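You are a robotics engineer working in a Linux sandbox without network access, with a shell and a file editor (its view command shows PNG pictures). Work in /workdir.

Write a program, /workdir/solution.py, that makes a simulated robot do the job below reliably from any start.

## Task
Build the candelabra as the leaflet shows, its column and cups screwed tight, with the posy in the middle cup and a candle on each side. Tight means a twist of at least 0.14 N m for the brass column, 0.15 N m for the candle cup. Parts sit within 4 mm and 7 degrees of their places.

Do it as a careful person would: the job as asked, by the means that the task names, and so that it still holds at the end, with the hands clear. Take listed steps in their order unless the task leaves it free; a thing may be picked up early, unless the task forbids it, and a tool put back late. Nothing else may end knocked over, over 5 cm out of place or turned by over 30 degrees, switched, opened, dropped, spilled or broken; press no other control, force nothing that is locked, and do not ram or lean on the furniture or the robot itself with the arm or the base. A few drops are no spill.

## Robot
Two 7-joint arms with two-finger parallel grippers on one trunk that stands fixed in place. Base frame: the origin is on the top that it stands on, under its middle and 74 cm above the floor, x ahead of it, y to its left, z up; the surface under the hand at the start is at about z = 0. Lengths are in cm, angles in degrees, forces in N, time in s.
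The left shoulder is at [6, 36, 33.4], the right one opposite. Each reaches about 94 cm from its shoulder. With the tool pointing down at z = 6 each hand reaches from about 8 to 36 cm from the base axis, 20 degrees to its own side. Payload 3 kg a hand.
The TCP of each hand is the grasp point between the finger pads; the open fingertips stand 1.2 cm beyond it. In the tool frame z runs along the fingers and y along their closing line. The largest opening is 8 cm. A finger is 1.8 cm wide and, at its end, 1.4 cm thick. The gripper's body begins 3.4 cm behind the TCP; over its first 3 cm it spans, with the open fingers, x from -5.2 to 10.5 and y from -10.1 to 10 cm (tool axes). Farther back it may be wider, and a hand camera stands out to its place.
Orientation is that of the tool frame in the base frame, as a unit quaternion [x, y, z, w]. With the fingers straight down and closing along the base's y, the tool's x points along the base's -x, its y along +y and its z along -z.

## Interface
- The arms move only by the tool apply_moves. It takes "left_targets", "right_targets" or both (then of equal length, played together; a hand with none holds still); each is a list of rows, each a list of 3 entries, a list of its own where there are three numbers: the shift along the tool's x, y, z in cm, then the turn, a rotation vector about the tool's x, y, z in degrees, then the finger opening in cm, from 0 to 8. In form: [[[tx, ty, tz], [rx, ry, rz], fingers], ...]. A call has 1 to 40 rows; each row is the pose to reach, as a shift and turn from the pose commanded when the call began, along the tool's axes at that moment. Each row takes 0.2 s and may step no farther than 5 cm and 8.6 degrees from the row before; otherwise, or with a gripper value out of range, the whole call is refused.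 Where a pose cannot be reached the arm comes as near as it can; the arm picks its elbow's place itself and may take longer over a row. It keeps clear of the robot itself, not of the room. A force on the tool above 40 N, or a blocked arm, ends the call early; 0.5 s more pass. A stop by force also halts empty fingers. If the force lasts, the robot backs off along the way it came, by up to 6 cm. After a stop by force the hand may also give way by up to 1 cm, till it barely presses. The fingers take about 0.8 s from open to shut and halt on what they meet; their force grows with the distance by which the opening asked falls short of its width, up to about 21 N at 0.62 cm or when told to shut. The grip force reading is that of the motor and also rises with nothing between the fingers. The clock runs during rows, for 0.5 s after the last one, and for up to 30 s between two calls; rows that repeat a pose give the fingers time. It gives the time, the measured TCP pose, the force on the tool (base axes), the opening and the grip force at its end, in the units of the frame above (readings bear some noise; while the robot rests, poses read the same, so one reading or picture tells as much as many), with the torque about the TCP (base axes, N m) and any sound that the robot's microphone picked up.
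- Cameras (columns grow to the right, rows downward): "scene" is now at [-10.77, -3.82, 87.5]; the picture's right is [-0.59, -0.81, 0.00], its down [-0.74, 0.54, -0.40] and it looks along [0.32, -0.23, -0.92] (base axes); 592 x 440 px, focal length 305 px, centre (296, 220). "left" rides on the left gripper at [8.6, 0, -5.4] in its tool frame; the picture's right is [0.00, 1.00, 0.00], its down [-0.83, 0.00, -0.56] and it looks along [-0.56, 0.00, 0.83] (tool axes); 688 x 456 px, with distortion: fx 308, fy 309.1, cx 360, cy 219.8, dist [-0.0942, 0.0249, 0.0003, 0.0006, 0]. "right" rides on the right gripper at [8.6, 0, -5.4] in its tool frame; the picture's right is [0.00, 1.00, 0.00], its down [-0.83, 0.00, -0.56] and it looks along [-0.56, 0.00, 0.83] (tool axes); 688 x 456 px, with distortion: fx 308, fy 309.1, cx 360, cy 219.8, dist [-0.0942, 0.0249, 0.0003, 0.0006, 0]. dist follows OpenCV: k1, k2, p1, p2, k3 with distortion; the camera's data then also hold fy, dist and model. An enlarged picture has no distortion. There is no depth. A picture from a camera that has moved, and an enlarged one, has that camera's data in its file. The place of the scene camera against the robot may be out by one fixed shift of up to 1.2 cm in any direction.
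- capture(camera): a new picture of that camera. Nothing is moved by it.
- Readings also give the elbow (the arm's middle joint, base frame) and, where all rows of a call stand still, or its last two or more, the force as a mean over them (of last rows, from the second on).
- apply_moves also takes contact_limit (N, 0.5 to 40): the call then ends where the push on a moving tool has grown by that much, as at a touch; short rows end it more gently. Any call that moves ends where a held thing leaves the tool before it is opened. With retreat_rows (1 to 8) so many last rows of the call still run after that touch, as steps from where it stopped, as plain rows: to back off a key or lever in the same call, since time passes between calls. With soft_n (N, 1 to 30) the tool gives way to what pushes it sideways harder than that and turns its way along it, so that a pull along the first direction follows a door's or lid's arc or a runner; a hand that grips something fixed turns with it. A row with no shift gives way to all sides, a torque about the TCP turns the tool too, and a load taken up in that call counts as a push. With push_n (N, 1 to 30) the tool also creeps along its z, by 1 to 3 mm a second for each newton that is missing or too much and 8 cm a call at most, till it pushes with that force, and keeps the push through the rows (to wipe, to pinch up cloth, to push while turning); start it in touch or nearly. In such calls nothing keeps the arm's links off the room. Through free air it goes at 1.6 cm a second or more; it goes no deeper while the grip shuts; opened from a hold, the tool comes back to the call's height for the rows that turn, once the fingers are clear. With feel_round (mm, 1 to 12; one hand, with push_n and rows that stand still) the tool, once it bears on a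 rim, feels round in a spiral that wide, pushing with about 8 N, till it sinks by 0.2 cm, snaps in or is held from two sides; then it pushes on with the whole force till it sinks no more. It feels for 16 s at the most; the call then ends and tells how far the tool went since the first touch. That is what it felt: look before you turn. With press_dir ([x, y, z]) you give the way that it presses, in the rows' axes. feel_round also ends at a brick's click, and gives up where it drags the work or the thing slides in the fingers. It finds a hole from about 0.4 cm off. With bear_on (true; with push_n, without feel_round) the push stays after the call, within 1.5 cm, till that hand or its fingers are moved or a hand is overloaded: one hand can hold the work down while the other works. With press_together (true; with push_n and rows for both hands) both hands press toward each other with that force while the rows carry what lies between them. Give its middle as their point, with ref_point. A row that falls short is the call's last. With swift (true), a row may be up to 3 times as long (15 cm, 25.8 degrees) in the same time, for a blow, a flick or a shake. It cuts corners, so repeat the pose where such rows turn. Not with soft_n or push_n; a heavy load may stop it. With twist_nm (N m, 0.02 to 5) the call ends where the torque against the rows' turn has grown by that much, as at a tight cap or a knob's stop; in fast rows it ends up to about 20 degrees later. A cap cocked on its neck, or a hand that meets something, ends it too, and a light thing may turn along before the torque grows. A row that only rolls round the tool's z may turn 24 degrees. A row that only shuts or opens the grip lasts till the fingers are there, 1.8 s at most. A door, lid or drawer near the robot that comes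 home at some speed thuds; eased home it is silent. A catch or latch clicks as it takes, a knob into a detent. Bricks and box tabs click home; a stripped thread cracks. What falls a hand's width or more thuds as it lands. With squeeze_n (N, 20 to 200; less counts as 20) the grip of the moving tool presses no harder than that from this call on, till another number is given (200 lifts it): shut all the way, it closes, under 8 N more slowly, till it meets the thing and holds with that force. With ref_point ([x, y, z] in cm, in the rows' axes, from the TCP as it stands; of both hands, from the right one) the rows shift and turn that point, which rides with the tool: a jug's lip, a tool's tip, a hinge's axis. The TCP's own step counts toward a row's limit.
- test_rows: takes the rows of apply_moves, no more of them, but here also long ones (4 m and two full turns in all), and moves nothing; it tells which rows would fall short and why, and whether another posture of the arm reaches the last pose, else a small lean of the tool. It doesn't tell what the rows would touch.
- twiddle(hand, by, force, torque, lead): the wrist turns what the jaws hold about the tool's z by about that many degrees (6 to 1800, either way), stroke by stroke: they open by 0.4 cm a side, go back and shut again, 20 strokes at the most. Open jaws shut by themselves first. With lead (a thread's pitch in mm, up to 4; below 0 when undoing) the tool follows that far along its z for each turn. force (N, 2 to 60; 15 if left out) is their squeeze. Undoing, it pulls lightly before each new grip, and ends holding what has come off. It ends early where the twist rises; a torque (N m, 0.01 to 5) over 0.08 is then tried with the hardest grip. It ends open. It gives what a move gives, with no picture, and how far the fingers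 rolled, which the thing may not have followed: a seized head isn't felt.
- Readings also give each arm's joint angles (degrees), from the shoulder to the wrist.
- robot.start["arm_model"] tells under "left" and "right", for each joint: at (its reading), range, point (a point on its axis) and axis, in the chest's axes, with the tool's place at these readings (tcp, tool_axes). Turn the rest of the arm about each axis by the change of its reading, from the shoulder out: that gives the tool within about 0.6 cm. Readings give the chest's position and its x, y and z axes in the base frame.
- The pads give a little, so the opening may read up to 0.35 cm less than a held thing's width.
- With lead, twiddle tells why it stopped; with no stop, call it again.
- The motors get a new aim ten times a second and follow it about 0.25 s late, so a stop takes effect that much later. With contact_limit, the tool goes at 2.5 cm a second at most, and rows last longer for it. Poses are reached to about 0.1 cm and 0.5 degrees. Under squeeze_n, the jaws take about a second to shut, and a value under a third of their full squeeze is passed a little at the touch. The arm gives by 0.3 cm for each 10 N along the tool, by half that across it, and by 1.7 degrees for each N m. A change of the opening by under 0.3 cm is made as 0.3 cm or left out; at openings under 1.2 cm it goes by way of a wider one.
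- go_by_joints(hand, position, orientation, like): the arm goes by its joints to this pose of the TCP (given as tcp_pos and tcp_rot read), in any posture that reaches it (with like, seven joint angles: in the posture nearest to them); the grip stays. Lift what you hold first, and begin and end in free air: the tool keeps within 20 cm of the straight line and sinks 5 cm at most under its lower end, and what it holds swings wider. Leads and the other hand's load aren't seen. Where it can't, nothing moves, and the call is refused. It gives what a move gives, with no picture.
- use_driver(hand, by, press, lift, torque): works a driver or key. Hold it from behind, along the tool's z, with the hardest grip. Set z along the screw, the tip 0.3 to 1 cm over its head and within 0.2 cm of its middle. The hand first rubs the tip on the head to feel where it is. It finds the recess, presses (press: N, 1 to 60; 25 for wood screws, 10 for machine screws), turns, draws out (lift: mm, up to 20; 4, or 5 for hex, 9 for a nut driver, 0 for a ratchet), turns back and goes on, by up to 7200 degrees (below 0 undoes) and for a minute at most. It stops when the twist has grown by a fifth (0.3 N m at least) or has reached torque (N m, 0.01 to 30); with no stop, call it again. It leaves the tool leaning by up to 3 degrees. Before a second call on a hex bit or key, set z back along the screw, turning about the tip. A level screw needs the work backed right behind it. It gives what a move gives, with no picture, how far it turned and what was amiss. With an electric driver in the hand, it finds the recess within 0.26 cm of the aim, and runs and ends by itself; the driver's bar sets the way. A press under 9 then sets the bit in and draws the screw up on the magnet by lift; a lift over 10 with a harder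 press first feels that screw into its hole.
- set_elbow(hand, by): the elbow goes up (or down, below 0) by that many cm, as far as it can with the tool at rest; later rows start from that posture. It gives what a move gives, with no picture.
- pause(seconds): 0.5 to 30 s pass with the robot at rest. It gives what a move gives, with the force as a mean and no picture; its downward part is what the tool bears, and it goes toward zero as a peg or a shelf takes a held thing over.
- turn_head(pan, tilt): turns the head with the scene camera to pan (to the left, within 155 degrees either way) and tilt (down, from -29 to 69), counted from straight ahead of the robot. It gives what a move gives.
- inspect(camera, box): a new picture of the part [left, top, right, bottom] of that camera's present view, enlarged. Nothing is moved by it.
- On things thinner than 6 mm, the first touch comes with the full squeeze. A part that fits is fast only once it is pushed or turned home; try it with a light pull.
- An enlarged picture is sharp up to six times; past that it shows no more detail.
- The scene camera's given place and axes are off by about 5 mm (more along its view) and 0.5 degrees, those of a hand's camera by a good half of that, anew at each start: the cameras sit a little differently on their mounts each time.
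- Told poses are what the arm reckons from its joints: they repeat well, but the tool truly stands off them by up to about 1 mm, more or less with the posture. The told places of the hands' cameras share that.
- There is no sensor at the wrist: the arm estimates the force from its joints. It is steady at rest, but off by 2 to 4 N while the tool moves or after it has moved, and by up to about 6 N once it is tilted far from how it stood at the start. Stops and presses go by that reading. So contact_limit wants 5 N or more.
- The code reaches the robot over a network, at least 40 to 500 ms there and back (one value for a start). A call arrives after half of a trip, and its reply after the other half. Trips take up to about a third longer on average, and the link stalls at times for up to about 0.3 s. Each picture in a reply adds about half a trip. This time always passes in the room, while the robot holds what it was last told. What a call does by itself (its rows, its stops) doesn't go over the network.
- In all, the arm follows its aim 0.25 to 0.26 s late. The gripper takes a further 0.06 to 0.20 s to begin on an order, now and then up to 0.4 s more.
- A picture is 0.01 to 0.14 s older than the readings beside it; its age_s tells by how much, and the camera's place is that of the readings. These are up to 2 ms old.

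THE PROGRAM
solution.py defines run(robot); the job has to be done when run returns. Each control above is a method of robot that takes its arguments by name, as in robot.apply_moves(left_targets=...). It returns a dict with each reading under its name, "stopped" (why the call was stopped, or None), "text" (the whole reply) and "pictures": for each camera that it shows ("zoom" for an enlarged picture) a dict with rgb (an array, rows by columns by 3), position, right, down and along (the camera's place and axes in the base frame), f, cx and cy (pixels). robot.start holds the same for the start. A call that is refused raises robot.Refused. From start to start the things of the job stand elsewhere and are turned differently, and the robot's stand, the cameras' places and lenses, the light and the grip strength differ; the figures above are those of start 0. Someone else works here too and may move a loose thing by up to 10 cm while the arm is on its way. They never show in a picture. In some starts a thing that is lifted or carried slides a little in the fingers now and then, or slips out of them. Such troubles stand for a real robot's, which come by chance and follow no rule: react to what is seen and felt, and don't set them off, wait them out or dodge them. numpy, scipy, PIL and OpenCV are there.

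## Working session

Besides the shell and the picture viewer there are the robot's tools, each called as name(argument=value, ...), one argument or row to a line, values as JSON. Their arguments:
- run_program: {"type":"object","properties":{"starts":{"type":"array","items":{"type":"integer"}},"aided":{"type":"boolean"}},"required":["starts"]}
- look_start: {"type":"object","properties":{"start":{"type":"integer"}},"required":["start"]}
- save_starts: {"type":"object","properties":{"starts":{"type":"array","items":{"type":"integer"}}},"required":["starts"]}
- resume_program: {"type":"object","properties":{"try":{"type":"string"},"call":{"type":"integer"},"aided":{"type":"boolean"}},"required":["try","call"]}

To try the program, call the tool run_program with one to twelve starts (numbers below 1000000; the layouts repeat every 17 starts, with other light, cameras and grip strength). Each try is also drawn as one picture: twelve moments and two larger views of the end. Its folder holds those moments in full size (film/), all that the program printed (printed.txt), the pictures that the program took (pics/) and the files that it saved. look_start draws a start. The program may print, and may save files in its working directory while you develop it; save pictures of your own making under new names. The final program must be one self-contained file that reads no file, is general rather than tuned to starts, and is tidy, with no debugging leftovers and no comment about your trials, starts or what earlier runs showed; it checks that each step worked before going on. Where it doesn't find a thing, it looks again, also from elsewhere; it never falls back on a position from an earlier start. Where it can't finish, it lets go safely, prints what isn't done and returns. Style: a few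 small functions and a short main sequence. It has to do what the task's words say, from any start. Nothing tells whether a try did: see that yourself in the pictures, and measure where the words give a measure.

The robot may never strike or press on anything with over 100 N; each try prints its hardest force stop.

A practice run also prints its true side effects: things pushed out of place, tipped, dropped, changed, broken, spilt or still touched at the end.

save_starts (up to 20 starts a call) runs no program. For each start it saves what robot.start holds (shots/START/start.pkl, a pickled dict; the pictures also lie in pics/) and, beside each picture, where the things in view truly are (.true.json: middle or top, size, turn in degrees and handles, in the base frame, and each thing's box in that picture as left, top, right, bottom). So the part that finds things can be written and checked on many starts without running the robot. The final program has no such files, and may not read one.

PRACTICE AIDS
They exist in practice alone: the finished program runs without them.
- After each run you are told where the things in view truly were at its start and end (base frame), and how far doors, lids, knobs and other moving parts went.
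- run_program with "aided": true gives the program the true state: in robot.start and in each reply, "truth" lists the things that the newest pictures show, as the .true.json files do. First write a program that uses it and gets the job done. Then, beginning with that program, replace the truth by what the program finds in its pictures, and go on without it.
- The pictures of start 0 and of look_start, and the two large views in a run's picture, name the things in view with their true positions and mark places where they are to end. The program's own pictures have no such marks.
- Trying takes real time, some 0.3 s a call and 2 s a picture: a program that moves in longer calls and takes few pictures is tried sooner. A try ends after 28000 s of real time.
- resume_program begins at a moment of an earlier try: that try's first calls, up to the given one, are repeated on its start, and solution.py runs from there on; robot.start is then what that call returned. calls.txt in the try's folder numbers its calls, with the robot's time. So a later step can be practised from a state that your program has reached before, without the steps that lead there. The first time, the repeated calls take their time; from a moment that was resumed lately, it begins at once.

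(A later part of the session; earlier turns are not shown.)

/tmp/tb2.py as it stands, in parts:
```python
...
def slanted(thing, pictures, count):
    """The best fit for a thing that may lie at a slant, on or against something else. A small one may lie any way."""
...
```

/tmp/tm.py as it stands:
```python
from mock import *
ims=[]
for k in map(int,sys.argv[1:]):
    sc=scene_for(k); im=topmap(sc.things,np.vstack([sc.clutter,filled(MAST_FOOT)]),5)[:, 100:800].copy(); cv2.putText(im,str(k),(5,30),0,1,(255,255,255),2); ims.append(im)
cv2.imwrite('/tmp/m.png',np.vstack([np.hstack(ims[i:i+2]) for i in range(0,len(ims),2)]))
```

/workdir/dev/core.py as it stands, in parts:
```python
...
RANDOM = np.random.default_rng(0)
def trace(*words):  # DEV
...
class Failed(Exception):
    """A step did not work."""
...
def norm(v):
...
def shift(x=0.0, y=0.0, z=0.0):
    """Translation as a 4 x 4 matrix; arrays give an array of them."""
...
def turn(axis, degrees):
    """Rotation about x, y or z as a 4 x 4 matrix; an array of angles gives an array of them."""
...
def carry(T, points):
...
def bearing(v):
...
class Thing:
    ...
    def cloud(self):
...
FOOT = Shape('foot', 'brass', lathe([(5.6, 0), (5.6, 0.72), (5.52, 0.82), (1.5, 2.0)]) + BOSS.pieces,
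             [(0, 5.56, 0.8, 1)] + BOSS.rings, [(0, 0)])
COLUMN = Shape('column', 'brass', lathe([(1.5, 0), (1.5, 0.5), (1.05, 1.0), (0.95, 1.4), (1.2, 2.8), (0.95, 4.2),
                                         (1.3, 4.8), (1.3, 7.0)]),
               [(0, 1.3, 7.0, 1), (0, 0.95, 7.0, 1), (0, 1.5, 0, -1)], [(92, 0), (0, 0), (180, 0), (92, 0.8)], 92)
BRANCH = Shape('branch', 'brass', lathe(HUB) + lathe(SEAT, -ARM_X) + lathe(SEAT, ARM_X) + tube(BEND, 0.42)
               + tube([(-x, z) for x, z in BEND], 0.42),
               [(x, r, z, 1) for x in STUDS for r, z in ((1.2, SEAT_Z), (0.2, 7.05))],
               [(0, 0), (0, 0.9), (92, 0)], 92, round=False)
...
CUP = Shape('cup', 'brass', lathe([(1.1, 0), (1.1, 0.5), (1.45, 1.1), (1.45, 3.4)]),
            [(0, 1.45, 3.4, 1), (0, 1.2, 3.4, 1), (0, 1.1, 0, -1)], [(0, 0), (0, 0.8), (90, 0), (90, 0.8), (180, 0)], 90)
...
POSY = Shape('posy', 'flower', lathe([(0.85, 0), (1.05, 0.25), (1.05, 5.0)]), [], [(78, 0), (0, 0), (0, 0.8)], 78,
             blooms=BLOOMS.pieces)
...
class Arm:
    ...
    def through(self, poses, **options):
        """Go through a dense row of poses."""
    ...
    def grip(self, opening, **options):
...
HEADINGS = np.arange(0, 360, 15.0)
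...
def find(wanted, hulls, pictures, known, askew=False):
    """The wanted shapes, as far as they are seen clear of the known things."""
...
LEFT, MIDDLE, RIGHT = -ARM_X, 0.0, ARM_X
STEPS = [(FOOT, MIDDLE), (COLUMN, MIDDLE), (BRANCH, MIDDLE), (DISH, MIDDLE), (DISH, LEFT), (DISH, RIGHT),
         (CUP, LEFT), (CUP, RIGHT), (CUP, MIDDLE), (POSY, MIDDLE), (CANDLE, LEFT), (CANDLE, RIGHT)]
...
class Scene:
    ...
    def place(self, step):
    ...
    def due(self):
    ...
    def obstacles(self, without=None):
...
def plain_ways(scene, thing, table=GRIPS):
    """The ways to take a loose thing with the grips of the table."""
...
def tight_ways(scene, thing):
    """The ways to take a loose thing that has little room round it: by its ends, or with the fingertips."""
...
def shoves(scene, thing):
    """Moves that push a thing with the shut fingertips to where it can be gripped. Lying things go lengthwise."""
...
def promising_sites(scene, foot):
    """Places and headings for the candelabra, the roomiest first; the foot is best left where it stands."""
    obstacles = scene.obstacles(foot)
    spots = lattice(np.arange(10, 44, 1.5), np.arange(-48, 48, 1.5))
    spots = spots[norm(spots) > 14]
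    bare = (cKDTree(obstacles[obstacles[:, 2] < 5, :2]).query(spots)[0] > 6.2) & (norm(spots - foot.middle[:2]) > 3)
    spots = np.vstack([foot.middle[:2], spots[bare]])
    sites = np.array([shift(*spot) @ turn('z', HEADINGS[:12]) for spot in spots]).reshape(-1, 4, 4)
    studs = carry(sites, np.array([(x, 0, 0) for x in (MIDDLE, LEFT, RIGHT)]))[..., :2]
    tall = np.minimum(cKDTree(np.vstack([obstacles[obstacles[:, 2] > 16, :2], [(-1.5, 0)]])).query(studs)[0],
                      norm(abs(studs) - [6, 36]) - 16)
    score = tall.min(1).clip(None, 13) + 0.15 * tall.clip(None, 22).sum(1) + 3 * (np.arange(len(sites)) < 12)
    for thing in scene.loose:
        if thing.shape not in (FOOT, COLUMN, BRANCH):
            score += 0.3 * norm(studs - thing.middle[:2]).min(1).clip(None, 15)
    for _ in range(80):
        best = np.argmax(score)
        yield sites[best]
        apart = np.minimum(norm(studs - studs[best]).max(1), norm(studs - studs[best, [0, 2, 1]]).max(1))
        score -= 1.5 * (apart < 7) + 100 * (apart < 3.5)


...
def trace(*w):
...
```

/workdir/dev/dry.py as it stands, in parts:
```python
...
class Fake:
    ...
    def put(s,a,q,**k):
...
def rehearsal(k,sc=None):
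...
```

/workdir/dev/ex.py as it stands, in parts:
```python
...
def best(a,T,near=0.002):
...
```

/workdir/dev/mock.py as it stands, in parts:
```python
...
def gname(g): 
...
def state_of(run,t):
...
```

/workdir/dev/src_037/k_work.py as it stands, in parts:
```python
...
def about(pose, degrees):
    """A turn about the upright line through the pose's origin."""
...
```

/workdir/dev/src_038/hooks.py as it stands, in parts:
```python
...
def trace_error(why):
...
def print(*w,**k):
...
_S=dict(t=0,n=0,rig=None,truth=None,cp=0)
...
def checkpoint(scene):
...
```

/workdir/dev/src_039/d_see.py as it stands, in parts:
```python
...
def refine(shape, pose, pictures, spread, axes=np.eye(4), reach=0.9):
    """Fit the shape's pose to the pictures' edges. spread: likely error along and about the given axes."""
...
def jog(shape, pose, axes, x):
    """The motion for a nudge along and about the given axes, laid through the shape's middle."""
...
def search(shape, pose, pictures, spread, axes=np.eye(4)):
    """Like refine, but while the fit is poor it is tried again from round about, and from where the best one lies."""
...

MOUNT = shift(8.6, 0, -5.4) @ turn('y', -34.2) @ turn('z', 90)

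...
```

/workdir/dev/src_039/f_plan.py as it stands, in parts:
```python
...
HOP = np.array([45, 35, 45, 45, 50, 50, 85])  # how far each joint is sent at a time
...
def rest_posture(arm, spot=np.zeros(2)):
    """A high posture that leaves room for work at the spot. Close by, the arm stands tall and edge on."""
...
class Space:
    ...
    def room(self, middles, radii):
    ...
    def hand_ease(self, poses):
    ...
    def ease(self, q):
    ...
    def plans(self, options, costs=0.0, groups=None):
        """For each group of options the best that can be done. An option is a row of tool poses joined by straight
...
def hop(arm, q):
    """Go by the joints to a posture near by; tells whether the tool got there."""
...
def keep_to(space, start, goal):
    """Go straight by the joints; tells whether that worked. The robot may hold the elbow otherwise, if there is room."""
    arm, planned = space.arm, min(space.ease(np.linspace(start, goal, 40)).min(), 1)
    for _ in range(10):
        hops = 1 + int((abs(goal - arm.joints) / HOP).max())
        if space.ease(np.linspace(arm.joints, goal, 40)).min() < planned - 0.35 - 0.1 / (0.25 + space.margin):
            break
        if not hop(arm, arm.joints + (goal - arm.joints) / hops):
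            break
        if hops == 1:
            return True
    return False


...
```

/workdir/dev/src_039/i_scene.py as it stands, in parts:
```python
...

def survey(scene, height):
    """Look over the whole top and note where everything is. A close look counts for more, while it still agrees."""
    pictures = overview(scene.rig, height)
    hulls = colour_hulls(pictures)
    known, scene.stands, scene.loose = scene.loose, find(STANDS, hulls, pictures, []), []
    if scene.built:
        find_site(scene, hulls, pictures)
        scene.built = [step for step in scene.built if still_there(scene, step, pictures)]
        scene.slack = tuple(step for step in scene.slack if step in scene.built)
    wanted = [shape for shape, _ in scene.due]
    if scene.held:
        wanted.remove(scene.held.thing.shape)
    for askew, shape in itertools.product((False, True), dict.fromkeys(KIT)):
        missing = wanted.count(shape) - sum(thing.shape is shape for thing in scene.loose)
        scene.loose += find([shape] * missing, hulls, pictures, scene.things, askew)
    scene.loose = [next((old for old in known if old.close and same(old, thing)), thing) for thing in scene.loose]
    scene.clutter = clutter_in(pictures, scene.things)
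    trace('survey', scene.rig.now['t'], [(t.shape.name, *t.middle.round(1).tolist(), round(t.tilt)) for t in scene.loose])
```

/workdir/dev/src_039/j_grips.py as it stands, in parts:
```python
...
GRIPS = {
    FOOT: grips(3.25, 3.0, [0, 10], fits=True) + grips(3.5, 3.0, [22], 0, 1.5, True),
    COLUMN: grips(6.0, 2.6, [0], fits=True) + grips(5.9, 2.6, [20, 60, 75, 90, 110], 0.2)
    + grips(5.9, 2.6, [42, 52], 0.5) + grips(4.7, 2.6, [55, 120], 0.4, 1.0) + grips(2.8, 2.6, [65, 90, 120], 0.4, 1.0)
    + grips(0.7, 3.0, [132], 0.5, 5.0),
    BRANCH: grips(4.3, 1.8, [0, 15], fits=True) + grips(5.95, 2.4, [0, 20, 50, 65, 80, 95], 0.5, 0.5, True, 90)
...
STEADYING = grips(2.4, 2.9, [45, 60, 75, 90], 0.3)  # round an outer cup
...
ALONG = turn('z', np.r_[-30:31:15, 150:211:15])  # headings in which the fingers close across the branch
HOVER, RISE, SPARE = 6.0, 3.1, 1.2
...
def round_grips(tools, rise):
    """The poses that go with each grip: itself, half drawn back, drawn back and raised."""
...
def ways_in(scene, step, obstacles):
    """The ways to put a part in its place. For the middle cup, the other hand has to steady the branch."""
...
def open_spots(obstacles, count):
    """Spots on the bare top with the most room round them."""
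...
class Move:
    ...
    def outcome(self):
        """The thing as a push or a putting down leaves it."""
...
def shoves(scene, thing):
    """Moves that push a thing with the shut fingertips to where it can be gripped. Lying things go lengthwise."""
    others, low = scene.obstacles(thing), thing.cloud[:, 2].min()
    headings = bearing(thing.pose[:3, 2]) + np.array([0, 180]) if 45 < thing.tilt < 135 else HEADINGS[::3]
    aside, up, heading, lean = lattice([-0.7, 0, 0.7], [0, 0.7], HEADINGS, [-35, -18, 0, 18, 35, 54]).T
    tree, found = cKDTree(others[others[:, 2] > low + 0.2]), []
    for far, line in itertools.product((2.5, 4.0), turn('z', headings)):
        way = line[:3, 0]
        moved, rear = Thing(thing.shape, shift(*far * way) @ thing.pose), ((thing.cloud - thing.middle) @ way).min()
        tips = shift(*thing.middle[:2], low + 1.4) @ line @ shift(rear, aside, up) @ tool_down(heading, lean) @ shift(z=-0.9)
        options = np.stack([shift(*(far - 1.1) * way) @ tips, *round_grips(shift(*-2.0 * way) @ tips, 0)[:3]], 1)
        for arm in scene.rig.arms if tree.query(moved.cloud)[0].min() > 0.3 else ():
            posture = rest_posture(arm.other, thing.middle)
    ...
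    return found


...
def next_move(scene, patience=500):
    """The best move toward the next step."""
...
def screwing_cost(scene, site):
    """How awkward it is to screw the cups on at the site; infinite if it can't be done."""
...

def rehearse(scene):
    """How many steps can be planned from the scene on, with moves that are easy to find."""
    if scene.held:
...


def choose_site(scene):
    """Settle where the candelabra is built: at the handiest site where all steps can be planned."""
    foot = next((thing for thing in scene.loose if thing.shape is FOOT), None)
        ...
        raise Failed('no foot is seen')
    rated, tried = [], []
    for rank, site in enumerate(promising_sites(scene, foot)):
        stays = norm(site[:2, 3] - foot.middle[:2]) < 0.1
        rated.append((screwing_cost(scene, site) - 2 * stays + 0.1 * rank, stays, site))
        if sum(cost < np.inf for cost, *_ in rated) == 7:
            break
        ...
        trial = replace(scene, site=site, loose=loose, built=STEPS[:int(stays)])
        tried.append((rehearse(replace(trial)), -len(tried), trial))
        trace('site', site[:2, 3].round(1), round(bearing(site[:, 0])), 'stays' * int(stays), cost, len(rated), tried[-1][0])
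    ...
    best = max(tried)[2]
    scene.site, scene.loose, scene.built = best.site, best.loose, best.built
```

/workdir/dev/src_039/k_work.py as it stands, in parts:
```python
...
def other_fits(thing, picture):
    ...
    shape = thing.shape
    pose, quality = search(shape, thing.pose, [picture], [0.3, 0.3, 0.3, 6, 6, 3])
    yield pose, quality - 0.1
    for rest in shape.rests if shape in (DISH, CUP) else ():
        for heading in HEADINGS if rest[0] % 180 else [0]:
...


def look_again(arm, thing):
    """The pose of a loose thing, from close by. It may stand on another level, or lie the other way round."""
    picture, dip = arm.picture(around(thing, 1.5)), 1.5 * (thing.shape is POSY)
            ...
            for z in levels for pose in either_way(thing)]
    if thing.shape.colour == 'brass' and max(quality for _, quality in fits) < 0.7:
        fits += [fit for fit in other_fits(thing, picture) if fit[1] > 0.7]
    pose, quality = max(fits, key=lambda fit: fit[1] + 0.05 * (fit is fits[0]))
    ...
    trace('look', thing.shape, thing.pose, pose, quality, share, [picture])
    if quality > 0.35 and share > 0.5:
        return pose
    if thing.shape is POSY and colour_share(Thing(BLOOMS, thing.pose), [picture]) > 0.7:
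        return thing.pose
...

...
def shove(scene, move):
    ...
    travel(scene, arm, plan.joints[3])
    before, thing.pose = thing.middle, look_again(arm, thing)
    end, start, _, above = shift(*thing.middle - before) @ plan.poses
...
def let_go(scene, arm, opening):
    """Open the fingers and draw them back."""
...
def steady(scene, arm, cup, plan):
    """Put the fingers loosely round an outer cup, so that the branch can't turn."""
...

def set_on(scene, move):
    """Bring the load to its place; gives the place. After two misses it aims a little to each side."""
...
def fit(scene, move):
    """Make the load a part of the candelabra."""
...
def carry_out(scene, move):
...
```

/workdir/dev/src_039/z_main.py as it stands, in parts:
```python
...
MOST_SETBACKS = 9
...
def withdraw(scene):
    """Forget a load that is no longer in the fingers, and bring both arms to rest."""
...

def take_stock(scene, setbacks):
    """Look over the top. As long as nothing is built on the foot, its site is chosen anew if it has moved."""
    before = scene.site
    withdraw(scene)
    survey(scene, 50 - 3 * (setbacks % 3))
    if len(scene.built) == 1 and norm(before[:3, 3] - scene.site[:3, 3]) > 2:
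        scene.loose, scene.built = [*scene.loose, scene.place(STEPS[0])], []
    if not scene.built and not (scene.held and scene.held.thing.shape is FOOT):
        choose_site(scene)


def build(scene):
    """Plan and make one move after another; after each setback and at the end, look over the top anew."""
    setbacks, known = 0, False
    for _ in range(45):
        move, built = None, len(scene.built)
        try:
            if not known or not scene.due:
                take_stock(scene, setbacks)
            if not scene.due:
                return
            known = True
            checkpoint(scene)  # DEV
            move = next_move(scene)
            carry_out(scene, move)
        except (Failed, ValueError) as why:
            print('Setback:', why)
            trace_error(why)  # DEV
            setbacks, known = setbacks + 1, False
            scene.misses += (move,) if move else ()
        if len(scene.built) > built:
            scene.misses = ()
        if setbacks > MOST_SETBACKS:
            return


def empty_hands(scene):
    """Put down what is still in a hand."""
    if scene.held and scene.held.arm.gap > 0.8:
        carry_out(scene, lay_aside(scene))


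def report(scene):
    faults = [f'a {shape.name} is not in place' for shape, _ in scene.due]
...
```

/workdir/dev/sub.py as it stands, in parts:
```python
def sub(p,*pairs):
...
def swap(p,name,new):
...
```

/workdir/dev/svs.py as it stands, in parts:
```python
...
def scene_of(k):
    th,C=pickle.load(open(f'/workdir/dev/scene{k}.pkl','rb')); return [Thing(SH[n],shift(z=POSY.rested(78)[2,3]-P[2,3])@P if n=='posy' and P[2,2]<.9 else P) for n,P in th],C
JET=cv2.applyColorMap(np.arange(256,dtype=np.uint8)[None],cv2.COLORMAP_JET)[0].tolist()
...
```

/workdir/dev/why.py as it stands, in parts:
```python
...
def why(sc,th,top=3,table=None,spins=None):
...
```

View /tmp/m.png

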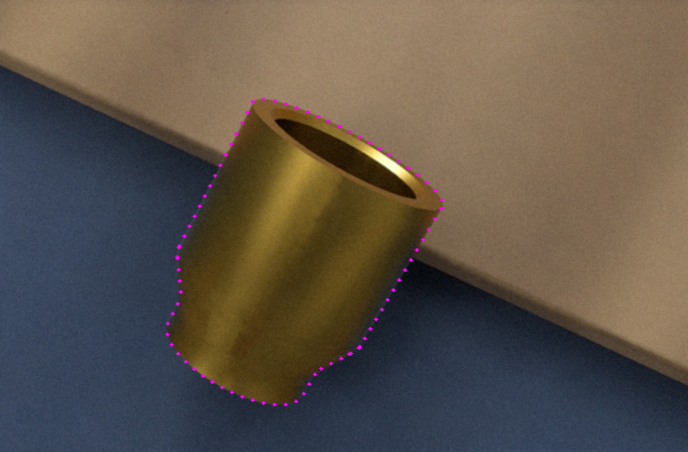

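```bash
cd /workdir && cat dev/sub.py && python3 - <<'E'
import sys; sys.path.insert(0,'/workdir/dev')
from sub import *
# slanted fits
sub('d_see.py',('''MOUNT = shift(8.6''','''def slanted(thing, pictures, count):
    """The best fit for a thing that may lie at a slant, on or against something else. A small one may lie any way."""
    shape, fits = thing.shape, []
    levels, span = [0, 0.8, max(thing.cloud[:, 2].min(), 0)], np.ptp(shape.cloud, axis=0).max()
    for swing in (15, 90 if span < 6 else 15, 15, 10, 6):
        starts = [thing.pose, *(pose for pose, _ in fits[:4])]
        for pose in itertools.islice(itertools.cycle(starts), count):
            pose = jog(shape, pose, np.eye(4), RANDOM.normal(0, [0.2, 0.2, 0, swing, swing, min(swing, 150 / span)])) @ pose
            pose = shift(z=RANDOM.choice(levels) - carry(pose, shape.cloud)[:, 2].min()) @ pose
            fits.append(refine(shape, pose, pictures, [0.25, 0.25, 0.3, 5, 5, 4]))
        fits.sort(key=lambda fit: -fit[1])
        if fits[0][1] > 0.85:
            break
    return fits[0]


MOUNT = shift(8.6'''))
sub('k_work.py',('''    pose, quality = search(shape, thing.pose, [picture], [0.3, 0.3, 0.3, 6, 6, 3])
    yield pose, quality - 0.1
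''','''    pose, quality = slanted(thing, [picture], 120)
    yield pose, quality - 0.08
'''),("if thing.shape.colour == 'brass' and max(quality for _, quality in fits) < 0.7:","if thing.shape is not POSY and max(quality for _, quality in fits) < 0.7:"),
("if fit[1] > 0.7]","if fit[1] > 0.68]"))
sub('i_scene.py',('''def survey(scene, height):''','''def tilt_to_fit(thing, pictures):
    """Give a lying thing its slant, where that fits the pictures far better than a level pose."""
    level = refine(thing.shape, thing.pose, pictures, [0.3, 0.3, 0.05, 0, 0, 3])[1]
    if level < 0.75:
        pose, quality = slanted(thing, pictures, 10)
        trace('slant', thing.shape.name, level, quality, Thing(thing.shape, pose).tilt)
        thing.pose = pose if quality > level + 0.15 else thing.pose


def survey(scene, height):'''),
('''    scene.loose = [next((old''','''    for thing in scene.loose:
        if thing.shape is FOOT or thing.shape is not POSY and 45 < thing.tilt < 135:
            tilt_to_fit(thing, pictures)
    scene.loose = [next((old'''))
sub('f_plan.py',('''    for _ in range(10):
        hops = 1 + int((abs(goal - arm.joints) / HOP).max())
''','''    hops = 9
    while hops > 1:
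        hops = min(hops - 1, 1 + int((abs(goal - arm.joints) / HOP).max()))
'''))
E
grep -n "def keep_to" -A16 src/f_plan.py; cat dev/dry.py 2>/dev/null | head -80; cat dev/two
```

```text
def sub(p,*pairs):
    p='/workdir/src/'+p if '/' not in p else p
    s=open(p).read()
    for a,b in pairs:
        assert s.count(a)==1,(p,a,s.count(a))
        s=s.replace(a,b)
    open(p,'w').write(s)
def swap(p,name,new):
    "replace a top-level def"
    import re
    p='/workdir/src/'+p if '/' not in p else p; s=open(p).read()
    m=re.search(r'^def '+name+r'\(.*?(?=^\S|\Z)',s,re.S|re.M); assert m,name
    m=re.compile(r'^def '+name+r'\(.*?\n(?=\n\n\S|\Z)',re.S|re.M).search(s)
    open(p,'w').write(s[:m.start()]+new.strip('\n')+'\n'+s[m.end():] if new.strip() else s[:m.start()]+s[m.end()+2:])
211:def keep_to(space, start, goal):
212-    """Go straight by the joints; tells whether that worked. The robot may hold the elbow otherwise, if there is room."""
213-    arm, planned = space.arm, min(space.ease(np.linspace(start, goal, 40)).min(), 1)
214-    hops = 9
215-    while hops > 1:
216-        hops = min(hops - 1, 1 + int((abs(goal - arm.joints) / HOP).max()))
217-        if space.ease(np.linspace(arm.joints, goal, 40)).min() < planned - 0.35 - 0.1 / (0.25 + space.margin):
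218-            break
219-        if not hop(arm, arm.joints + (goal - arm.joints) / hops):
220-            break
221-        if hops == 1:
222-            return True
223-    return False
224-
225-
226-def go(arm, goal, obstacles):
227-    """Bring the arm to the posture along a clear route with the widest berth; plan anew where it strays."""
"kinematic rehearsal of the whole program on stored layouts: ./py dev/dry.py k... [-v]"
from mock import *
import core,collections
V='-v' in sys.argv
class Fake:
    class Refused(Exception): pass
    def __init__(s,sc): s.sc=sc; s.start=sc.rig.robot.start; s.t=0; s.n=collections.Counter(); s.worst=(9,); s.want=0; s.notes=[]
    def put(s,a,q,**k):
        T=a.chain.frames(q)[2]; s.n['calls']+=1
        return {a.name+'_joint angles':q*a.chain.sign,a.name+'_tcp_pos':T[:3,3],a.name+'_tcp_rot':Rotation.from_matrix(T[:3,:3]).as_quat(),'stopped':None,'text':'','t':s.t,**k}
    def watch(s,a,Q,what):
        sp=Space(a,s.sc.obstacles()); T=a.chain.frames(Q)[2]; k=slice(20,44) if what=='line' else slice(0,None)
        room=min(sp.room(carry(T,sp.balls[k,:3]),sp.balls[k,3]).min(),sp.room(a.chain.balls(Q)[:,6:],Chain.RADII[6:]).min())
        sp.room=lambda m,r:np.full(m.shape[:-1],50.); sp.balls,sp.need=sp.balls[:44],sp.need[:44]; body=sp.ease(Q).min()*1.2
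        if room<-.1 or body<.4:
            import traceback; fs=[f.name for f in traceback.extract_stack()]; f=[n for n in fs if n not in('line','play','call','apply_moves','watch','through','grip','go_by_joints','swing')][-1]
            M=np.concatenate([carry(T,sp.balls[20:,:3]),a.chain.balls(Q)],1); d=sp.tree.query(M)[0]-np.r_[sp.balls[20:,3],Chain.RADII]; i=np.unravel_index(d.argmin(),d.shape)
            if not any(n.startswith('%s %s '%(s.label,f)) for n in s.notes): s.notes.append('%s %s %s room %.1f body %.1f ball %d at %s'%(s.label,f,a.name[0],room,body,i[1]+20,sp.tree.data[sp.tree.query(M[i])[1]].round()))
    def go_by_joints(s,hand,position,orientation,like):
        a=s.sc.rig.arms[hand=='right']; q=np.array(like)*a.chain.sign; s.watch(a,np.linspace(a.joints,q,8),'swing'); s.t+=1.2+abs(q-a.joints).max()/50; s.n['swings']+=1
        return s.put(a,q)
    def apply_moves(s,left_targets=None,right_targets=None,**o):
        a=s.sc.rig.arms[left_targets is None]; q=a.joints; Q=[]; rows=left_targets or right_targets; last=np.zeros(6)
        assert len(rows)<=40
        for r in rows:
            x=np.r_[r[0],r[1]]; d=between(nudge(last),nudge(x)); last=x
            assert norm(d[:3])<=5 and (norm(d[3:])<=8.6 or norm(d[3:5])<.01 and abs(d[5])<=24),(d,s.label)
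            q,m=a.chain.follow(q[None],(a.aim@nudge(x))[None]); q=q[0]; Q.append(q)
        if m[0]>.3: s.notes.append('%s miss %.1f'%(s.label,m[0]))
        s.t+=.6+.2*len(rows); s.watch(a,np.array(Q),'line')
        return s.put(a,q,**{a.name+'_finger_gap':rows[-1][2] or s.want})
core.trace=lambda *w:print("     ",*w,round(time.process_time()),flush=True) if V and w[0] in('site','   rehearsal:','astray') else None
core.sight=core.look_again=lambda arm,thing:thing.pose
core.see_load=lambda arm:None
core.search=core.refine=lambda shape,pose,*a,**k:(pose,1.)
core.Arm.picture=lambda *a,**k:None
_stroke=core.stroke; _route=Space.route
def stroke(arm,grip,part,deg): _stroke(arm,grip,part,deg); return deg*(1 if deg==NIP else 5),.3*(deg==NIP)
core.stroke=stroke; core.checkpoint=lambda s:None
def rehearsal(k,sc=None):
    sc=sc or scene_for(k); R=sc.rig.robot=Fake(sc); t0=time.process_time(); out=[]; R.label=''
    def route(self,a,b,*k):
        t=time.process_time(); r=_route(self,a,b,*k); t=time.process_time()-t
        if t>2.5 or r is None and self.margin<.5: R.notes.append('%s route m%.1f %s %.0fs'%(R.label,self.margin,r and len(r),t))
        return r
    Space.route=route
    for a in sc.rig.arms: sc.rig.now.update(R.put(a,a.joints)); a.aim=a.measured
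    try:
        if sc.site is None: choose_site(sc)
        out.append('site %s %.0f (%.0fs):'%(sc.site[:2,3].round(),bearing(sc.site[:,0]),time.process_time()-t0))
        for _ in range(30):
            if not sc.due: break
            m=next_move(sc); R.want=m.grip.width if m.grip else 0; R.label=m.thing.shape.name
            out.append('SHOVE' if not m.grip else '%s%s%s%s'%(m.thing.shape.name[:3],m.arm.name[0].upper(),gname(m.grip).split()[1],'' if m.step else '*')+'!'*(m.grip.back==.65))
            carry_out(sc,m)
        R.label='end'; core.withdraw(sc)
    except Failed as why: out.append('FAILED: %s'%why)
    print(k,*out,'| t %.0f swings %d cpu %.0f'%(R.t,R.n['swings'],time.process_time()-t0),flush=True)
    if R.notes: print('     ','; '.join(list(dict.fromkeys(R.notes))[:7]),flush=True)
if __name__=='__main__':
    for k in [int(x) for x in sys.argv[1:] if x!='-v']: rehearsal(k)
#!/bin/bash
# dev/two "args1" "args2": two dry runs side by side
cd /workdir; export OMP_NUM_THREADS=1 OPENBLAS_NUM_THREADS=1
./py dev/dry.py $1 > /tmp/d1.txt 2>&1 & ./py dev/dry.py $2 > /tmp/d2.txt 2>&1; wait; cat /tmp/d1.txt /tmp/d2.txt | cut -c1-420
```

```bash
cd /workdir && python3 - <<'E'
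import sys; sys.path.insert(0,'/workdir/dev')
from sub import *
swap('f_plan.py','keep_to','''
def keep_to(space, start, goal):
    """Go straight by the joints; tells whether that worked. The robot may hold the elbow otherwise, if there is room."""
    arm, planned = space.arm, min(space.ease(np.linspace(start, goal, 40)).min(), 1)
    for hops in range(1 + int((abs(goal - arm.joints) / HOP).max()), 0, -1):
        if space.ease(np.linspace(arm.joints, goal, 40)).min() < planned - 0.35 - 0.1 / (0.25 + space.margin):
            return False
        if not hop(arm, arm.joints + (goal - arm.joints) / hops):
            return False
    return True
''')
swap('j_grips.py','rehearse','''
def rehearse(scene, goal):
    """How many steps, up to the goal, can be planned from the scene on, with moves that are easy to find."""
    scene, detours = replace(scene), 0
    if scene.held:
        spot = next(open_spots(scene.obstacles(), 1))
        scene.loose, scene.held = [*scene.loose, Thing(scene.held.thing.shape, shift(*spot))], None
    while len(scene.built) < goal and detours < 4:
        try:
            move = next_move(scene, patience=150)
        except Failed as why:
            trace('   rehearsal:', why)
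            break
        scene.loose = [thing for thing in scene.loose if thing is not move.thing] + [move.outcome] * (not move.step)
        scene.built, detours = ([*scene.built, move.step], 0) if move.step else (scene.built, detours + 1)
    return len(scene.built)
''')
sub('j_grips.py',("tried.append((rehearse(replace(trial)), -len(tried), trial))","tried.append((rehearse(trial, len(STEPS)), -len(tried), trial))"),
('''def choose_site(scene):
    """Settle where the candelabra is built: at the handiest site where all steps can be planned."""''','''def choose_site(scene, shaky=False):
    """Settle where the candelabra is built: at the handiest site where all steps can be planned.

    A foot that is shaky, or that does not stand flat on the top, is not left where it is.
    """'''),
('''    rated, tried = [], []
''','''    rated, tried, shaky = [], [], shaky or foot.tilt > 4 or foot.pose[2, 3] > 0.4
'''),
('''        rated.append((screwing_cost(scene, site) - 2 * stays + 0.1 * rank, stays, site))
''','''        if not (stays and shaky):
            rated.append((screwing_cost(scene, site) - 2 * stays + 0.1 * rank, stays, site))
'''),
('''    scene.site, scene.loose, scene.built = best.site, best.loose, best.built
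''','''    scene.site, scene.loose, scene.built = best.site, best.loose, best.built


def turned(scene, degrees):
    return replace(scene, site=scene.site @ turn('z', degrees))


def lead(scene, degrees):
    """The best way to lead the branch round by an outer cup: (arm, cup, plan), or None."""
    fixed, found = replace(scene, built=STEPS[:2]).obstacles(), []
    for arm, cup in itertools.product(scene.rig.arms, [scene.place(step) for step in scene.built if step in STEPS[6:8]]):
        tools = np.vstack([cup.pose @ ALONG @ grip.pose for grip in [GRIPS[CUP][0], *STEADYING]])
        arc = [about(scene.site, share * degrees) @ tools for share in (0, 0.33, 0.67, 1)]
        options = np.stack([*round_grips(tools, 0.5), *arc, arc[-1] @ shift(z=-HOVER)], 1)
        space = functools.partial(Space, arm, opening=STEADYING[0].width + SPARE, other=rest_posture(arm.other, cup.middle))
        free = space(scene.obstacles()).hand_ease(options[:, :3]).min(1) >= 1
        found += [(arm, cup, plan) for plan in space(fixed).plans(options[free]).values()]
    return min(found, key=lambda way: way[2].cost, default=None)


def better_turn(scene):
    """By how many degrees the branch has to be turned, if at all, so that the next step can be planned."""
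    def cost(degrees):
        trial = turned(scene, degrees)
        choice = len(ways_in(trial, scene.due[0], trial.obstacles()))
        return screwing_cost(scene, trial.site) - 0.3 * choice + abs(degrees) / 60

    goal = len(scene.built) + 1
    if rehearse(scene, goal) == goal:
        return 0
    turns = [degrees for degrees in range(-75, 91, 15) if degrees and (goal == 3 or lead(scene, degrees))]
    return next((degrees for degrees in sorted(turns, key=cost)[:3] if rehearse(turned(scene, degrees), goal) == goal), 0)
'''))
sub('k_work.py',('''def set_on(scene, move):''','''def turn_branch(scene, degrees):
    """Give the branch another heading. Once it is in the column, it is led round by an outer cup."""
    trace('turn', degrees)
    if (BRANCH, MIDDLE) in scene.built:
        arm, cup, plan = lead(scene, degrees)
        steady(scene, arm, cup, plan)
        stop = arm.through([about(scene.site, share * degrees) @ arm.aim for share in np.linspace(0, 1, 25)[1:]], contact_limit=12)
        let_go(scene, arm, plan.opening)
        if stop:
            raise Failed('the branch could not be turned')
    scene.site = turned(scene, degrees).site


def set_on(scene, move):'''))
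swap('z_main.py','take_stock','''
def take_stock(scene, setbacks):
    """Look over the top. A bare foot is sited anew if it has moved, or if the column has failed to go on it twice."""
    before = scene.site
    withdraw(scene)
    survey(scene, 50 - 3 * (setbacks % 3))
    shaky = [miss.step for miss in scene.misses[-2:]] == [(COLUMN, MIDDLE)] * 2
    if len(scene.built) == 1 and (shaky or norm(before[:3, 3] - scene.site[:3, 3]) > 2):
        scene.loose, scene.built = [*scene.loose, scene.place(STEPS[0])], []
    if not scene.built and not (scene.held and scene.held.thing.shape is FOOT):
        choose_site(scene, shaky)
''')
swap('z_main.py','build','''
def build(scene):
    """Plan and make one move after another; after each setback and at the end, look over the top anew.

    Where the moves get no nearer to the next step, the branch may have to point another way.
    """
    setbacks, idle, known = 0, 0, False
    for _ in range(45):
        move, built = None, len(scene.built)
        try:
            if not known or not scene.due:
                take_stock(scene, setbacks)
            if not scene.due:
                return
            known = True
            checkpoint(scene)  # DEV
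            force_turn(scene)  # DEV
            if idle > 1 and len(scene.built) > 1 and not scene.held:
                idle, degrees = -1, better_turn(scene)
                if degrees:
                    turn_branch(scene, degrees)
            move = next_move(scene)
            carry_out(scene, move)
        except (Failed, ValueError) as why:
            print('Setback:', why)
            trace_error(why)  # DEV
            setbacks, known = setbacks + 1, False
            scene.misses += (move,) if move else ()
        scene.misses, idle = ((), 0) if len(scene.built) > built else (scene.misses, idle + 1)
        if setbacks > MOST_SETBACKS:
            return
''')
E
cat dev/hooks.py | sed -n 1,21p; sed -n 70,140p dev/hooks.py; cat build dev/mk.sh
```

```text
# development hooks; pasted after the sources in dev/core.py
import pickle as _pk, time as _time
np.set_printoptions(precision=2,suppress=True,linewidth=170)
MOST_SETBACKS=6
def trace_error(why):
    import traceback
    if not isinstance(why,Failed): print(traceback.format_exc())
import builtins as _b,os as _os
def print(*w,**k):
    if __name__=='core': return _b.print(*w,**k)
    with open('trace.txt','a') as f: _b.print(*w,file=f)
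    if w and str(w[0]).startswith(('Setback','Not done','The ')): _b.print(' '.join(map(str,w))[:90])
_S=dict(t=0,n=0,rig=None,truth=None,cp=0)
def log_call(control,arguments,reply):
    _S['t']=reply.get('t',_S['t']); _S['n']+=1
    if __name__!='core':
        with open('calls.pkl','ab') as f: _pk.dump((control,{k:v for k,v in arguments.items() if 'targets' not in k},{k:v for k,v in reply.items() if k not in('pictures','truth','text')}),f)
    if reply.get('truth') is not None and control in('capture','inspect'): _S['truth']=reply['truth']
    for l in reply['text'].split('\n'):
        if 'sound' in l or 'heard' in l or 'short' in l: print('      >>',control,l[:200])
_N={'foot':'candelabra foot','branch':'candelabra branch','seat':'candelabra branch','dish':'drip dish','candle':'short dinner candle','posy':'taped posy','column':'brass column','cup':'candle cup'}
Shape.__repr__=lambda s:s.name
#!/bin/bash
cd /workdir; cat src/*.py dev/hooks.py > dev/core.py
#!/bin/bash
# solution.py = dev build (self-contained, with traces); optional extra file appended
cd /workdir; ./build; cat dev/core.py $1 > solution.py
```

```bash
cd /workdir && python3 - <<'E'
import sys; sys.path.insert(0,'/workdir/dev')
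from sub import *
sub('z_main.py',("shaky = [miss.step for miss in scene.misses[-2:]] == [(COLUMN, MIDDLE)] * 2","shaky = bool(scene.held) and [miss.step for miss in scene.misses[-2:]] == [(COLUMN, MIDDLE)] * 2"))
open('/workdir/dev/hooks.py','a').write('''
def force_turn(scene):
    "exercise the turn in some starts"
    if __name__=='core' or _S.get('turned') or scene.held or len(scene.built)!=9: return
    _S['turned']=True
    if int(1e4*abs(scene.site[0,3]))%3: return
    for d in (30,-30):
        if lead(scene,d): turn_branch(scene,d); return
''')
E
./build; cat > /tmp/t1.py <<'E'
from dry import *
run,t=sys.argv[1],float(sys.argv[2])
sc=state_of(run,t); t0=time.time()
d=better_turn(sc); print('turn',d,round(time.time()-t0))
R=sc.rig.robot=Fake(sc); R.label='turn'
for a in sc.rig.arms: sc.rig.now.update(R.put(a,a.joints)); a.aim=a.measured
if d: turn_branch(sc,d)
print(R.notes)
rehearsal(0,sc)
E
export OMP_NUM_THREADS=1; ./py /tmp/t1.py 039_start55 1291 > /tmp/o1.txt 2>&1 & ./py /tmp/t1.py 039_start56 385 > /tmp/o2.txt 2>&1; wait; cat /tmp/o1.txt /tmp/o2.txt | cut -c1-400
```

```text
turn 30 86
[]
0 site [ 37. -23.] 67 (0s): cupR57*! cupL0 canR-42 canR-42 FAILED: no way to bring a posy to its place | t 193 swings 44 cpu 100
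turn 60 52
[]
0 site [ 40. -22.] 150 (0s): braR80 disL-15 disR-15 disL45 cupR0 cupL0 cupL52* cupR0 posR-75 canR-60 canL75 | t 589 swings 151 cpu 58
      candle hop l room -0.1 body 5.5 ball 23 at [ 30. -17.  14.]
```

```bash
cd /workdir && cat > /tmp/t2.py <<'E'
from why import *
import core
for t in map(float,sys.argv[1:]):
    sc=state_of('039_start55',t)
    if t<100:
        sc.site=shift(37.19,-22.73)
    sc.site=shift(*sc.site[:2,3])@turn('z',67); sc.built=STEPS[:9]+STEPS[10:]; sc.loose=[x for x in sc.loose if x.shape is POSY]; po=sc.loose[0]
    print(t,po.middle,bearing(po.pose[:3,2]))
    t0=time.time()
    print(' there',[(a.name[0],gname(g)) for a,g in ways_in(sc,(POSY,MIDDLE),sc.obstacles(po))])
    print(' plain',[(a.name[0],gname(g)) for a,g in plain_ways(sc,po)])
    print(' tight',[(a.name[0],gname(g)) for a,g in tight_ways(sc,po)])
    print(' shoves',len(shoves(sc,po)),round(time.time()-t0))
    why(sc,po,2)
    try: m=next_move(sc); print('move',m.arm.name,m.grip and gname(m.grip),m.step,sc.paring)
    except Failed as e: print(e)
E
export OMP_NUM_THREADS=1; ./py /tmp/t2.py 1291 1358 > /tmp/o1.txt 2>&1 & ./py /tmp/t2.py 66 663 > /tmp/o2.txt 2>&1; wait; cat /tmp/o1.txt /tmp/o2.txt | cut -c1-300; ./py /tmp/tm.py 4
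```

```text
1291.0 [  6.49 -49.85   1.94] -29.577662942737344
 there [('l', '(lean -85 z3.9)'), ('l', '(lean -62 z4.1)'), ('l', '(lean -75 z4.0)'), ('l', '(lean 85 z3.9)'), ('l', '(lean -95 z3.9)'), ('l', '(lean 95 z3.9)'), ('l', '(lean 75 z4.0)'), ('l', '(lean 62 z4.1)'), ('r', '(lean -85 z3.9)'), ('r', '(lean 85 z3.9)')]
 plain []
 tight []
 shoves 0 14
   left hand -6.32 link -6.32 (lean 75 z4.0) 15 2 38 -7.59 robot[  6. -36.  11.  10.] [-0.43 -0.54 -0.72]
   left hand -6.48 link -6.48 (lean 85 z3.9) 16 0 41 -7.78 robot[  6. -36.  11.  10.] [-0.16 -0.48 -0.86]
   right hand -2.11 link 6.67 (lean 52 z3.8) 19 3 20 -2.53 robot[  6. -36.  11.  10.] [-0.29  0.4  -0.87]
   right hand -2.11 link 6.67 (lean -52 z3.8) 7 3 28 -2.53 robot[  6. -36.  11.  10.] [-0.29  0.4  -0.87]
no way to bring a posy to its place
1358.0 [  7.16 -49.63   1.94] -20.515662898658345
 there [('l', '(lean -85 z3.9)'), ('l', '(lean -62 z4.1)'), ('l', '(lean -75 z4.0)'), ('l', '(lean 85 z3.9)'), ('l', '(lean -95 z3.9)'), ('l', '(lean 95 z3.9)'), ('l', '(lean 75 z4.0)'), ('l', '(lean 62 z4.1)'), ('r', '(lean -85 z3.9)'), ('r', '(lean 85 z3.9)')]
 plain []
 tight []
 shoves 2 21
   left hand -6.20 link -6.22 (lean 75 z4.0) 16 2 43 -7.45 robot[ 14. -35.  34.   8.] [-0.24 -0.42 -0.87]
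   left hand -6.20 link -6.40 (lean -75 z4.0) 4 2 43 -7.45 robot[ 14. -35.  34.   8.] [-0.24 -0.42 -0.87]
   right hand -2.54 link 6.67 (lean -75 z4.0) 8 0 28 -3.05 robot[  6. -36.  11.  10.] [ 0.1   0.48 -0.87]
   right hand -2.54 link 6.67 (lean 75 z4.0) 20 0 20 -3.05 robot[  6. -36.  11.  10.] [ 0.1   0.48 -0.87]
move right None None 0
66.0 [  7.14 -49.63   1.94] -20.439055904889134
 there [('l', '(lean -85 z3.9)'), ('l', '(lean -62 z4.1)'), ('l', '(lean -75 z4.0)'), ('l', '(lean 85 z3.9)'), ('l', '(lean -95 z3.9)'), ('l', '(lean 95 z3.9)'), ('l', '(lean 75 z4.0)'), ('l', '(lean 62 z4.1)'), ('r', '(lean -85 z3.9)'), ('r', '(lean 85 z3.9)')]
 plain []
 tight []
 shoves 1 22
   left hand -6.21 link -6.21 (lean 75 z4.0) 16 2 43 -7.45 robot[ 14. -35.  34.   8.] [-0.24 -0.42 -0.87]
   left hand -6.21 link -6.39 (lean -75 z4.0) 4 2 43 -7.45 robot[ 14. -35.  34.   8.] [-0.24 -0.42 -0.87]
   right hand -2.54 link 6.67 (lean -62 z4.1) 8 0 13 -0.3 table [-0.13  0.52 -0.85]
   right hand -2.54 link 6.67 (lean 62 z4.1) 20 0 19 -0.3 table [-0.13  0.52 -0.85]
move right None None 0
663.0 [  7.15 -49.61   1.94] -20.44171588168818
 there [('l', '(lean -85 z3.9)'), ('l', '(lean -62 z4.1)'), ('l', '(lean -75 z4.0)'), ('l', '(lean 85 z3.9)'), ('l', '(lean -95 z3.9)'), ('l', '(lean 95 z3.9)'), ('l', '(lean 75 z4.0)'), ('l', '(lean 62 z4.1)'), ('r', '(lean 85 z3.9)'), ('r', '(lean -62 z4.1)'), ('r', '(lean -85 z3.9)')]
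 plain []
 tight []
 shoves 2 21
   left hand -6.21 link -6.19 (lean 75 z4.0) 16 2 43 -7.45 robot[ 14. -35.  34.   8.] [-0.24 -0.42 -0.87]
   left hand -6.21 link -6.38 (lean -75 z4.0) 4 2 43 -7.45 robot[ 14. -35.  34.   8.] [-0.24 -0.42 -0.87]
   right hand -2.53 link 6.67 (lean -62 z4.1) 8 0 13 -0.3 table [-0.13  0.52 -0.85]
   right hand -2.53 link 6.67 (lean 62 z4.1) 20 0 19 -0.3 table [-0.13  0.52 -0.85]
move right None None 0
```

View /tmp/m.png

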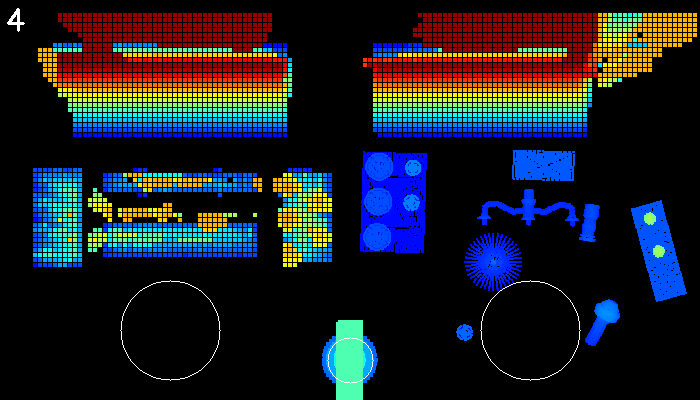

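```bash
cd /workdir && python3 - <<'E'
import sys; sys.path.insert(0,'/workdir/dev')
from sub import *
sub('j_grips.py',('''    headings = bearing(thing.pose[:3, 2]) + np.array([0, 180]) if 45 < thing.tilt < 135 else HEADINGS[::3]
''','''    fars, veer = [((2.5, 4.0), 0), ((3.5, 6.0), 20), ((3.5, 6.0), -20)][scene.paring]
    headings = veer + (bearing(thing.pose[:3, 2]) + np.array([0, 180]) if 45 < thing.tilt < 135 else HEADINGS[::3])
'''),("itertools.product((2.5, 4.0), turn('z', headings))","itertools.product(fars, turn('z', headings))"))
E
./build; cat > /tmp/t2.py <<'E'
from why import *
for t in map(float,sys.argv[1:]):
    sc=state_of('039_start55',t)
    sc.site=shift(*sc.site[:2,3])@turn('z',67); sc.built=STEPS[:9]+STEPS[10:]; sc.loose=[x for x in sc.loose if x.shape is POSY]; po=sc.loose[0]
    for sc.paring in range(3):
        t0=time.time(); print(t,sc.paring,[(round(m.cost,1),(m.outcome.middle-po.middle).round(1)) for m in shoves(sc,po)],round(time.time()-t0))
E
export OMP_NUM_THREADS=1; ./py /tmp/t2.py 1291 > /tmp/o1.txt 2>&1 & ./py /tmp/t2.py 1358 > /tmp/o2.txt 2>&1; wait; cat /tmp/o1.txt /tmp/o2.txt | cut -c1-300; grep -h "SHOVE" -A6 runs/03[5-9]_*/trace.txt | grep -v "mounts\|astray" | sed 's/  */ /g' | cut -c1-140 | head -50
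```

```text
1291.0 0 [] 10
1291.0 1 [(np.float64(1.5), array([ 3.5, -0.6,  0. ])), (np.float64(-7.1), array([ 5.9, -1. ,  0. ]))] 11
1291.0 2 [] 10
1358.0 0 [(np.float64(4.4), array([ 2.3, -0.9,  0. ])), (np.float64(2.9), array([ 3.7, -1.4,  0. ]))] 18
1358.0 1 [(np.float64(1.5), array([ 3.5, -0. ,  0. ])), (np.float64(-1.0), array([ 6. , -0.1,  0. ]))] 23
1358.0 2 [] 11
[ 1290] MOVE posy [ 7.3 -49.7 1.9] right SHOVE -> cost 1.8 cpu 341
[ 1322] look posy [ 6.71 -49.75 1.72] moved [-0.62 -0.08 -0.21] 6.1deg q 0.67 x 1.00 err [-0.49 0.25 -0.18]
[ 1335] MOVE posy [ 10.5 -51.1 1.7] right lean -56 z3.9 -> ('station', array([ 12.5, -13.4, 2.7])) cost 18.7 cpu 349
[ 1348] look posy [ 10.62 -51.34 1.71] moved [ 0.17 -0.2 -0.01] 2.3deg q 0.98 x 1.00 err [ 0.02 0.06 -0.19]
[ 1353] gap 2.01 2.1
[ 1373] load posy [ 13.04 -13.54 4.1 ] moved [ 0.04 -0.04 -0.14] 0.8deg q 1.00 x 2.01 err [-0.06 -0.04 -0.1 ]
[ 1377] lowered 0.2 [ 1.1 1.6 -1.2] row 6 (right hand): touch
--
[ 65] MOVE column [8. 0.4 1.4] right SHOVE -> cost 1.5 cpu 216
[ 102] look column [7.94 0.39 1.42] moved [-0.01 -0.01 -0. ] 174.0deg q 0.90 x 0.90 err [-0.06 0.09 0.02]
[ 117] MOVE column [ 8.7 -3.5 1.4] left lean 100 z2.8 -> ('station', array([ 40. , -21.8, 2.4])) cost -1.1 cpu 227
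[ 144] look column [ 9.08 -3.72 1.4 ] moved [ 0.34 -0.18 -0.01] 4.5deg q 0.92 x 0.88 err [ 0.08 -0.02 0. ]
[ 150] gap 2.11 2.6
[ 157] load column [ 40.01 -20.91 3.58] moved [ 0.01 0.09 -0.15] 0.5deg q 0.81 x 2.11 err [ 0.11 0.09 -0.02]
[ 161] lowered 0.06 [-0.6 -0.4 -1.3] row 7 (left hand): touch
--
[ 1510] MOVE cup [26.8 24.6 1.5] right SHOVE -> cost -6.3 cpu 319
[ 1558] look cup [26.79 24.69 1.46] moved [-0.01 0.06 0.01] 0.5deg q 0.29 x 0.71 err [-0.11 0.09 -0.34]
Setback: the cup is not where it was seen
[ 1631] there dish 0.0 0.88 0.93
[ 1631] survey 1631.2 [('cup', 26.8, 24.5, 1.5, 90), ('candle', 29.9, -16.2, 7.1, 0), ('candle', 36.7, -16.7, 7.1, 0), ('posy', 22.1, -4.6, 
[ 1631] MOVE cup [26.8 24.5 1.5] right SHOVE -> cost -6.4 cpu 351
[ 1672] look cup [26.86 24.55 1.44] moved [ 0.01 0.08 -0.02] 0.2deg q 0.34 x 0.72 err [-0.04 -0.05 -0.36]
Setback: the cup is not where it was seen
[ 1745] there dish 0.0 0.89 0.93
[ 1745] survey 1745.3 [('cup', 26.8, 24.5, 1.5, 90), ('candle', 36.7, -16.7, 7.1, 0), ('candle', 29.9, -16.2, 7.1, 0), ('posy', 22.2, -4.6, 
[ 1745] MOVE cup [26.8 24.5 1.5] right SHOVE -> cost -6.4 cpu 381
[ 1785] look cup [27. 24.8 1.28] moved [ 0.19 0.3 -0.17] 7.3deg q 0.31 x 0.73 err [ 0.1 0.2 -0.52]
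Setback: the cup is not where it was seen
Not done: a cup is not in place; a posy is not in place; a candle is not in place; a candle is not in place
```

```bash
cd /workdir && python3 - <<'E'
import sys; sys.path.insert(0,'/workdir/dev')
from sub import *
sub('k_work.py',('''def look_again(arm, thing):
    """The pose of a loose thing, from close by. It may stand on another level, or lie the other way round."""''','''def look_again(arm, thing, least_quality=0.35):
    """The pose of a loose thing, from close by. It may stand on another level, or lie the other way round."""'''),
('''    if quality > 0.35 and share > 0.5:
        return pose
    if thing.shape is POSY''','''    if quality > least_quality and share > 0.5:
        return pose
    if thing.shape is POSY'''),
("before, thing.pose = thing.middle, look_again(arm, thing)","before, thing.pose = thing.middle, look_again(arm, thing, 0.0)"))
import glob,re
for f in sorted(glob.glob('/workdir/runs/03[3-9]_*/trace.txt')):
    L=open(f).read().split('\n'); run=f.split('/')[3]; holds=sum(' gap ' in l for l in L); out=[]
    for i,l in enumerate(L):
        m=re.match(r'Setback: the (\w+) (slipped|was lost)',l)
        if m:
            s=next((x for x in L[i:] if ' survey ' in x),''); mv=[x for x in L[:i] if 'MOVE' in x][-1]; last=[x for x in L[:i] if x.startswith('[')][-1].split(']')[1].split()[0]
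            out.append('%s after %s -> %s'%(m.group(1),last,re.findall(r"\('%s', ([^)]*)\)"%m.group(1),s)))
    print(run,holds,*out,sep=' | ') if out else print(run,holds,end='; ')
E
```

```text
035_start0 15; 035_start12 13; 035_start13 15; 035_start3 12; 035_start7 13; 035_start9 1; 036_start12 0; 036_start13 0; 036_start19 0; 036_start2 0; 036_start20 0; 036_start22 0; 036_start23 0; 036_start25 0; 036_start3 0; 036_start6 0; 036_start7 0; 036_start9 0; 037_start0 15; 037_start1 1; 037_start13 14; 037_start14 6; 037_start16 15; 037_start2 15; 037_start3 17; 037_start4 18; 037_start7 | 13 | column after astray -> ['27.2, -14.5, 1.4, 92']
037_start9 15; 038_start35 19; 038_start39 15; 038_start40 5; 038_start41 | 1 | column after gap -> []
038_start42 14; 038_start44 | 17 | column after gap -> ['41.0, -33.8, 1.4, 92']
038_start45 | 7 | dish after MOVE -> ['36.9, -55.4, 0.6, 180', '28.3, 35.0, 2.1, 0', '21.7, 37.0, 2.1, 0']
038_start46 | 4 | branch after support -> []
038_start48 15; 038_start49 15; 039_start52 19; 039_start55 12; 039_start56 45; 039_start57 | 6 | foot after gap -> ['27.9, -1.7, 1.7, 0'] | column after support -> ['47.6, 45.6, 3.5, 0']
039_start58 16; 039_start61 | 16 | column after gap -> ['39.6, -31.6, 1.4, 92']
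039_start62 15; 039_start63 13; 039_start65 | 11 | cup after gap -> ['26.8, 24.5, 1.5, 90', '31.3, 22.3, 1.5, 90']
039_start66 14; 
```

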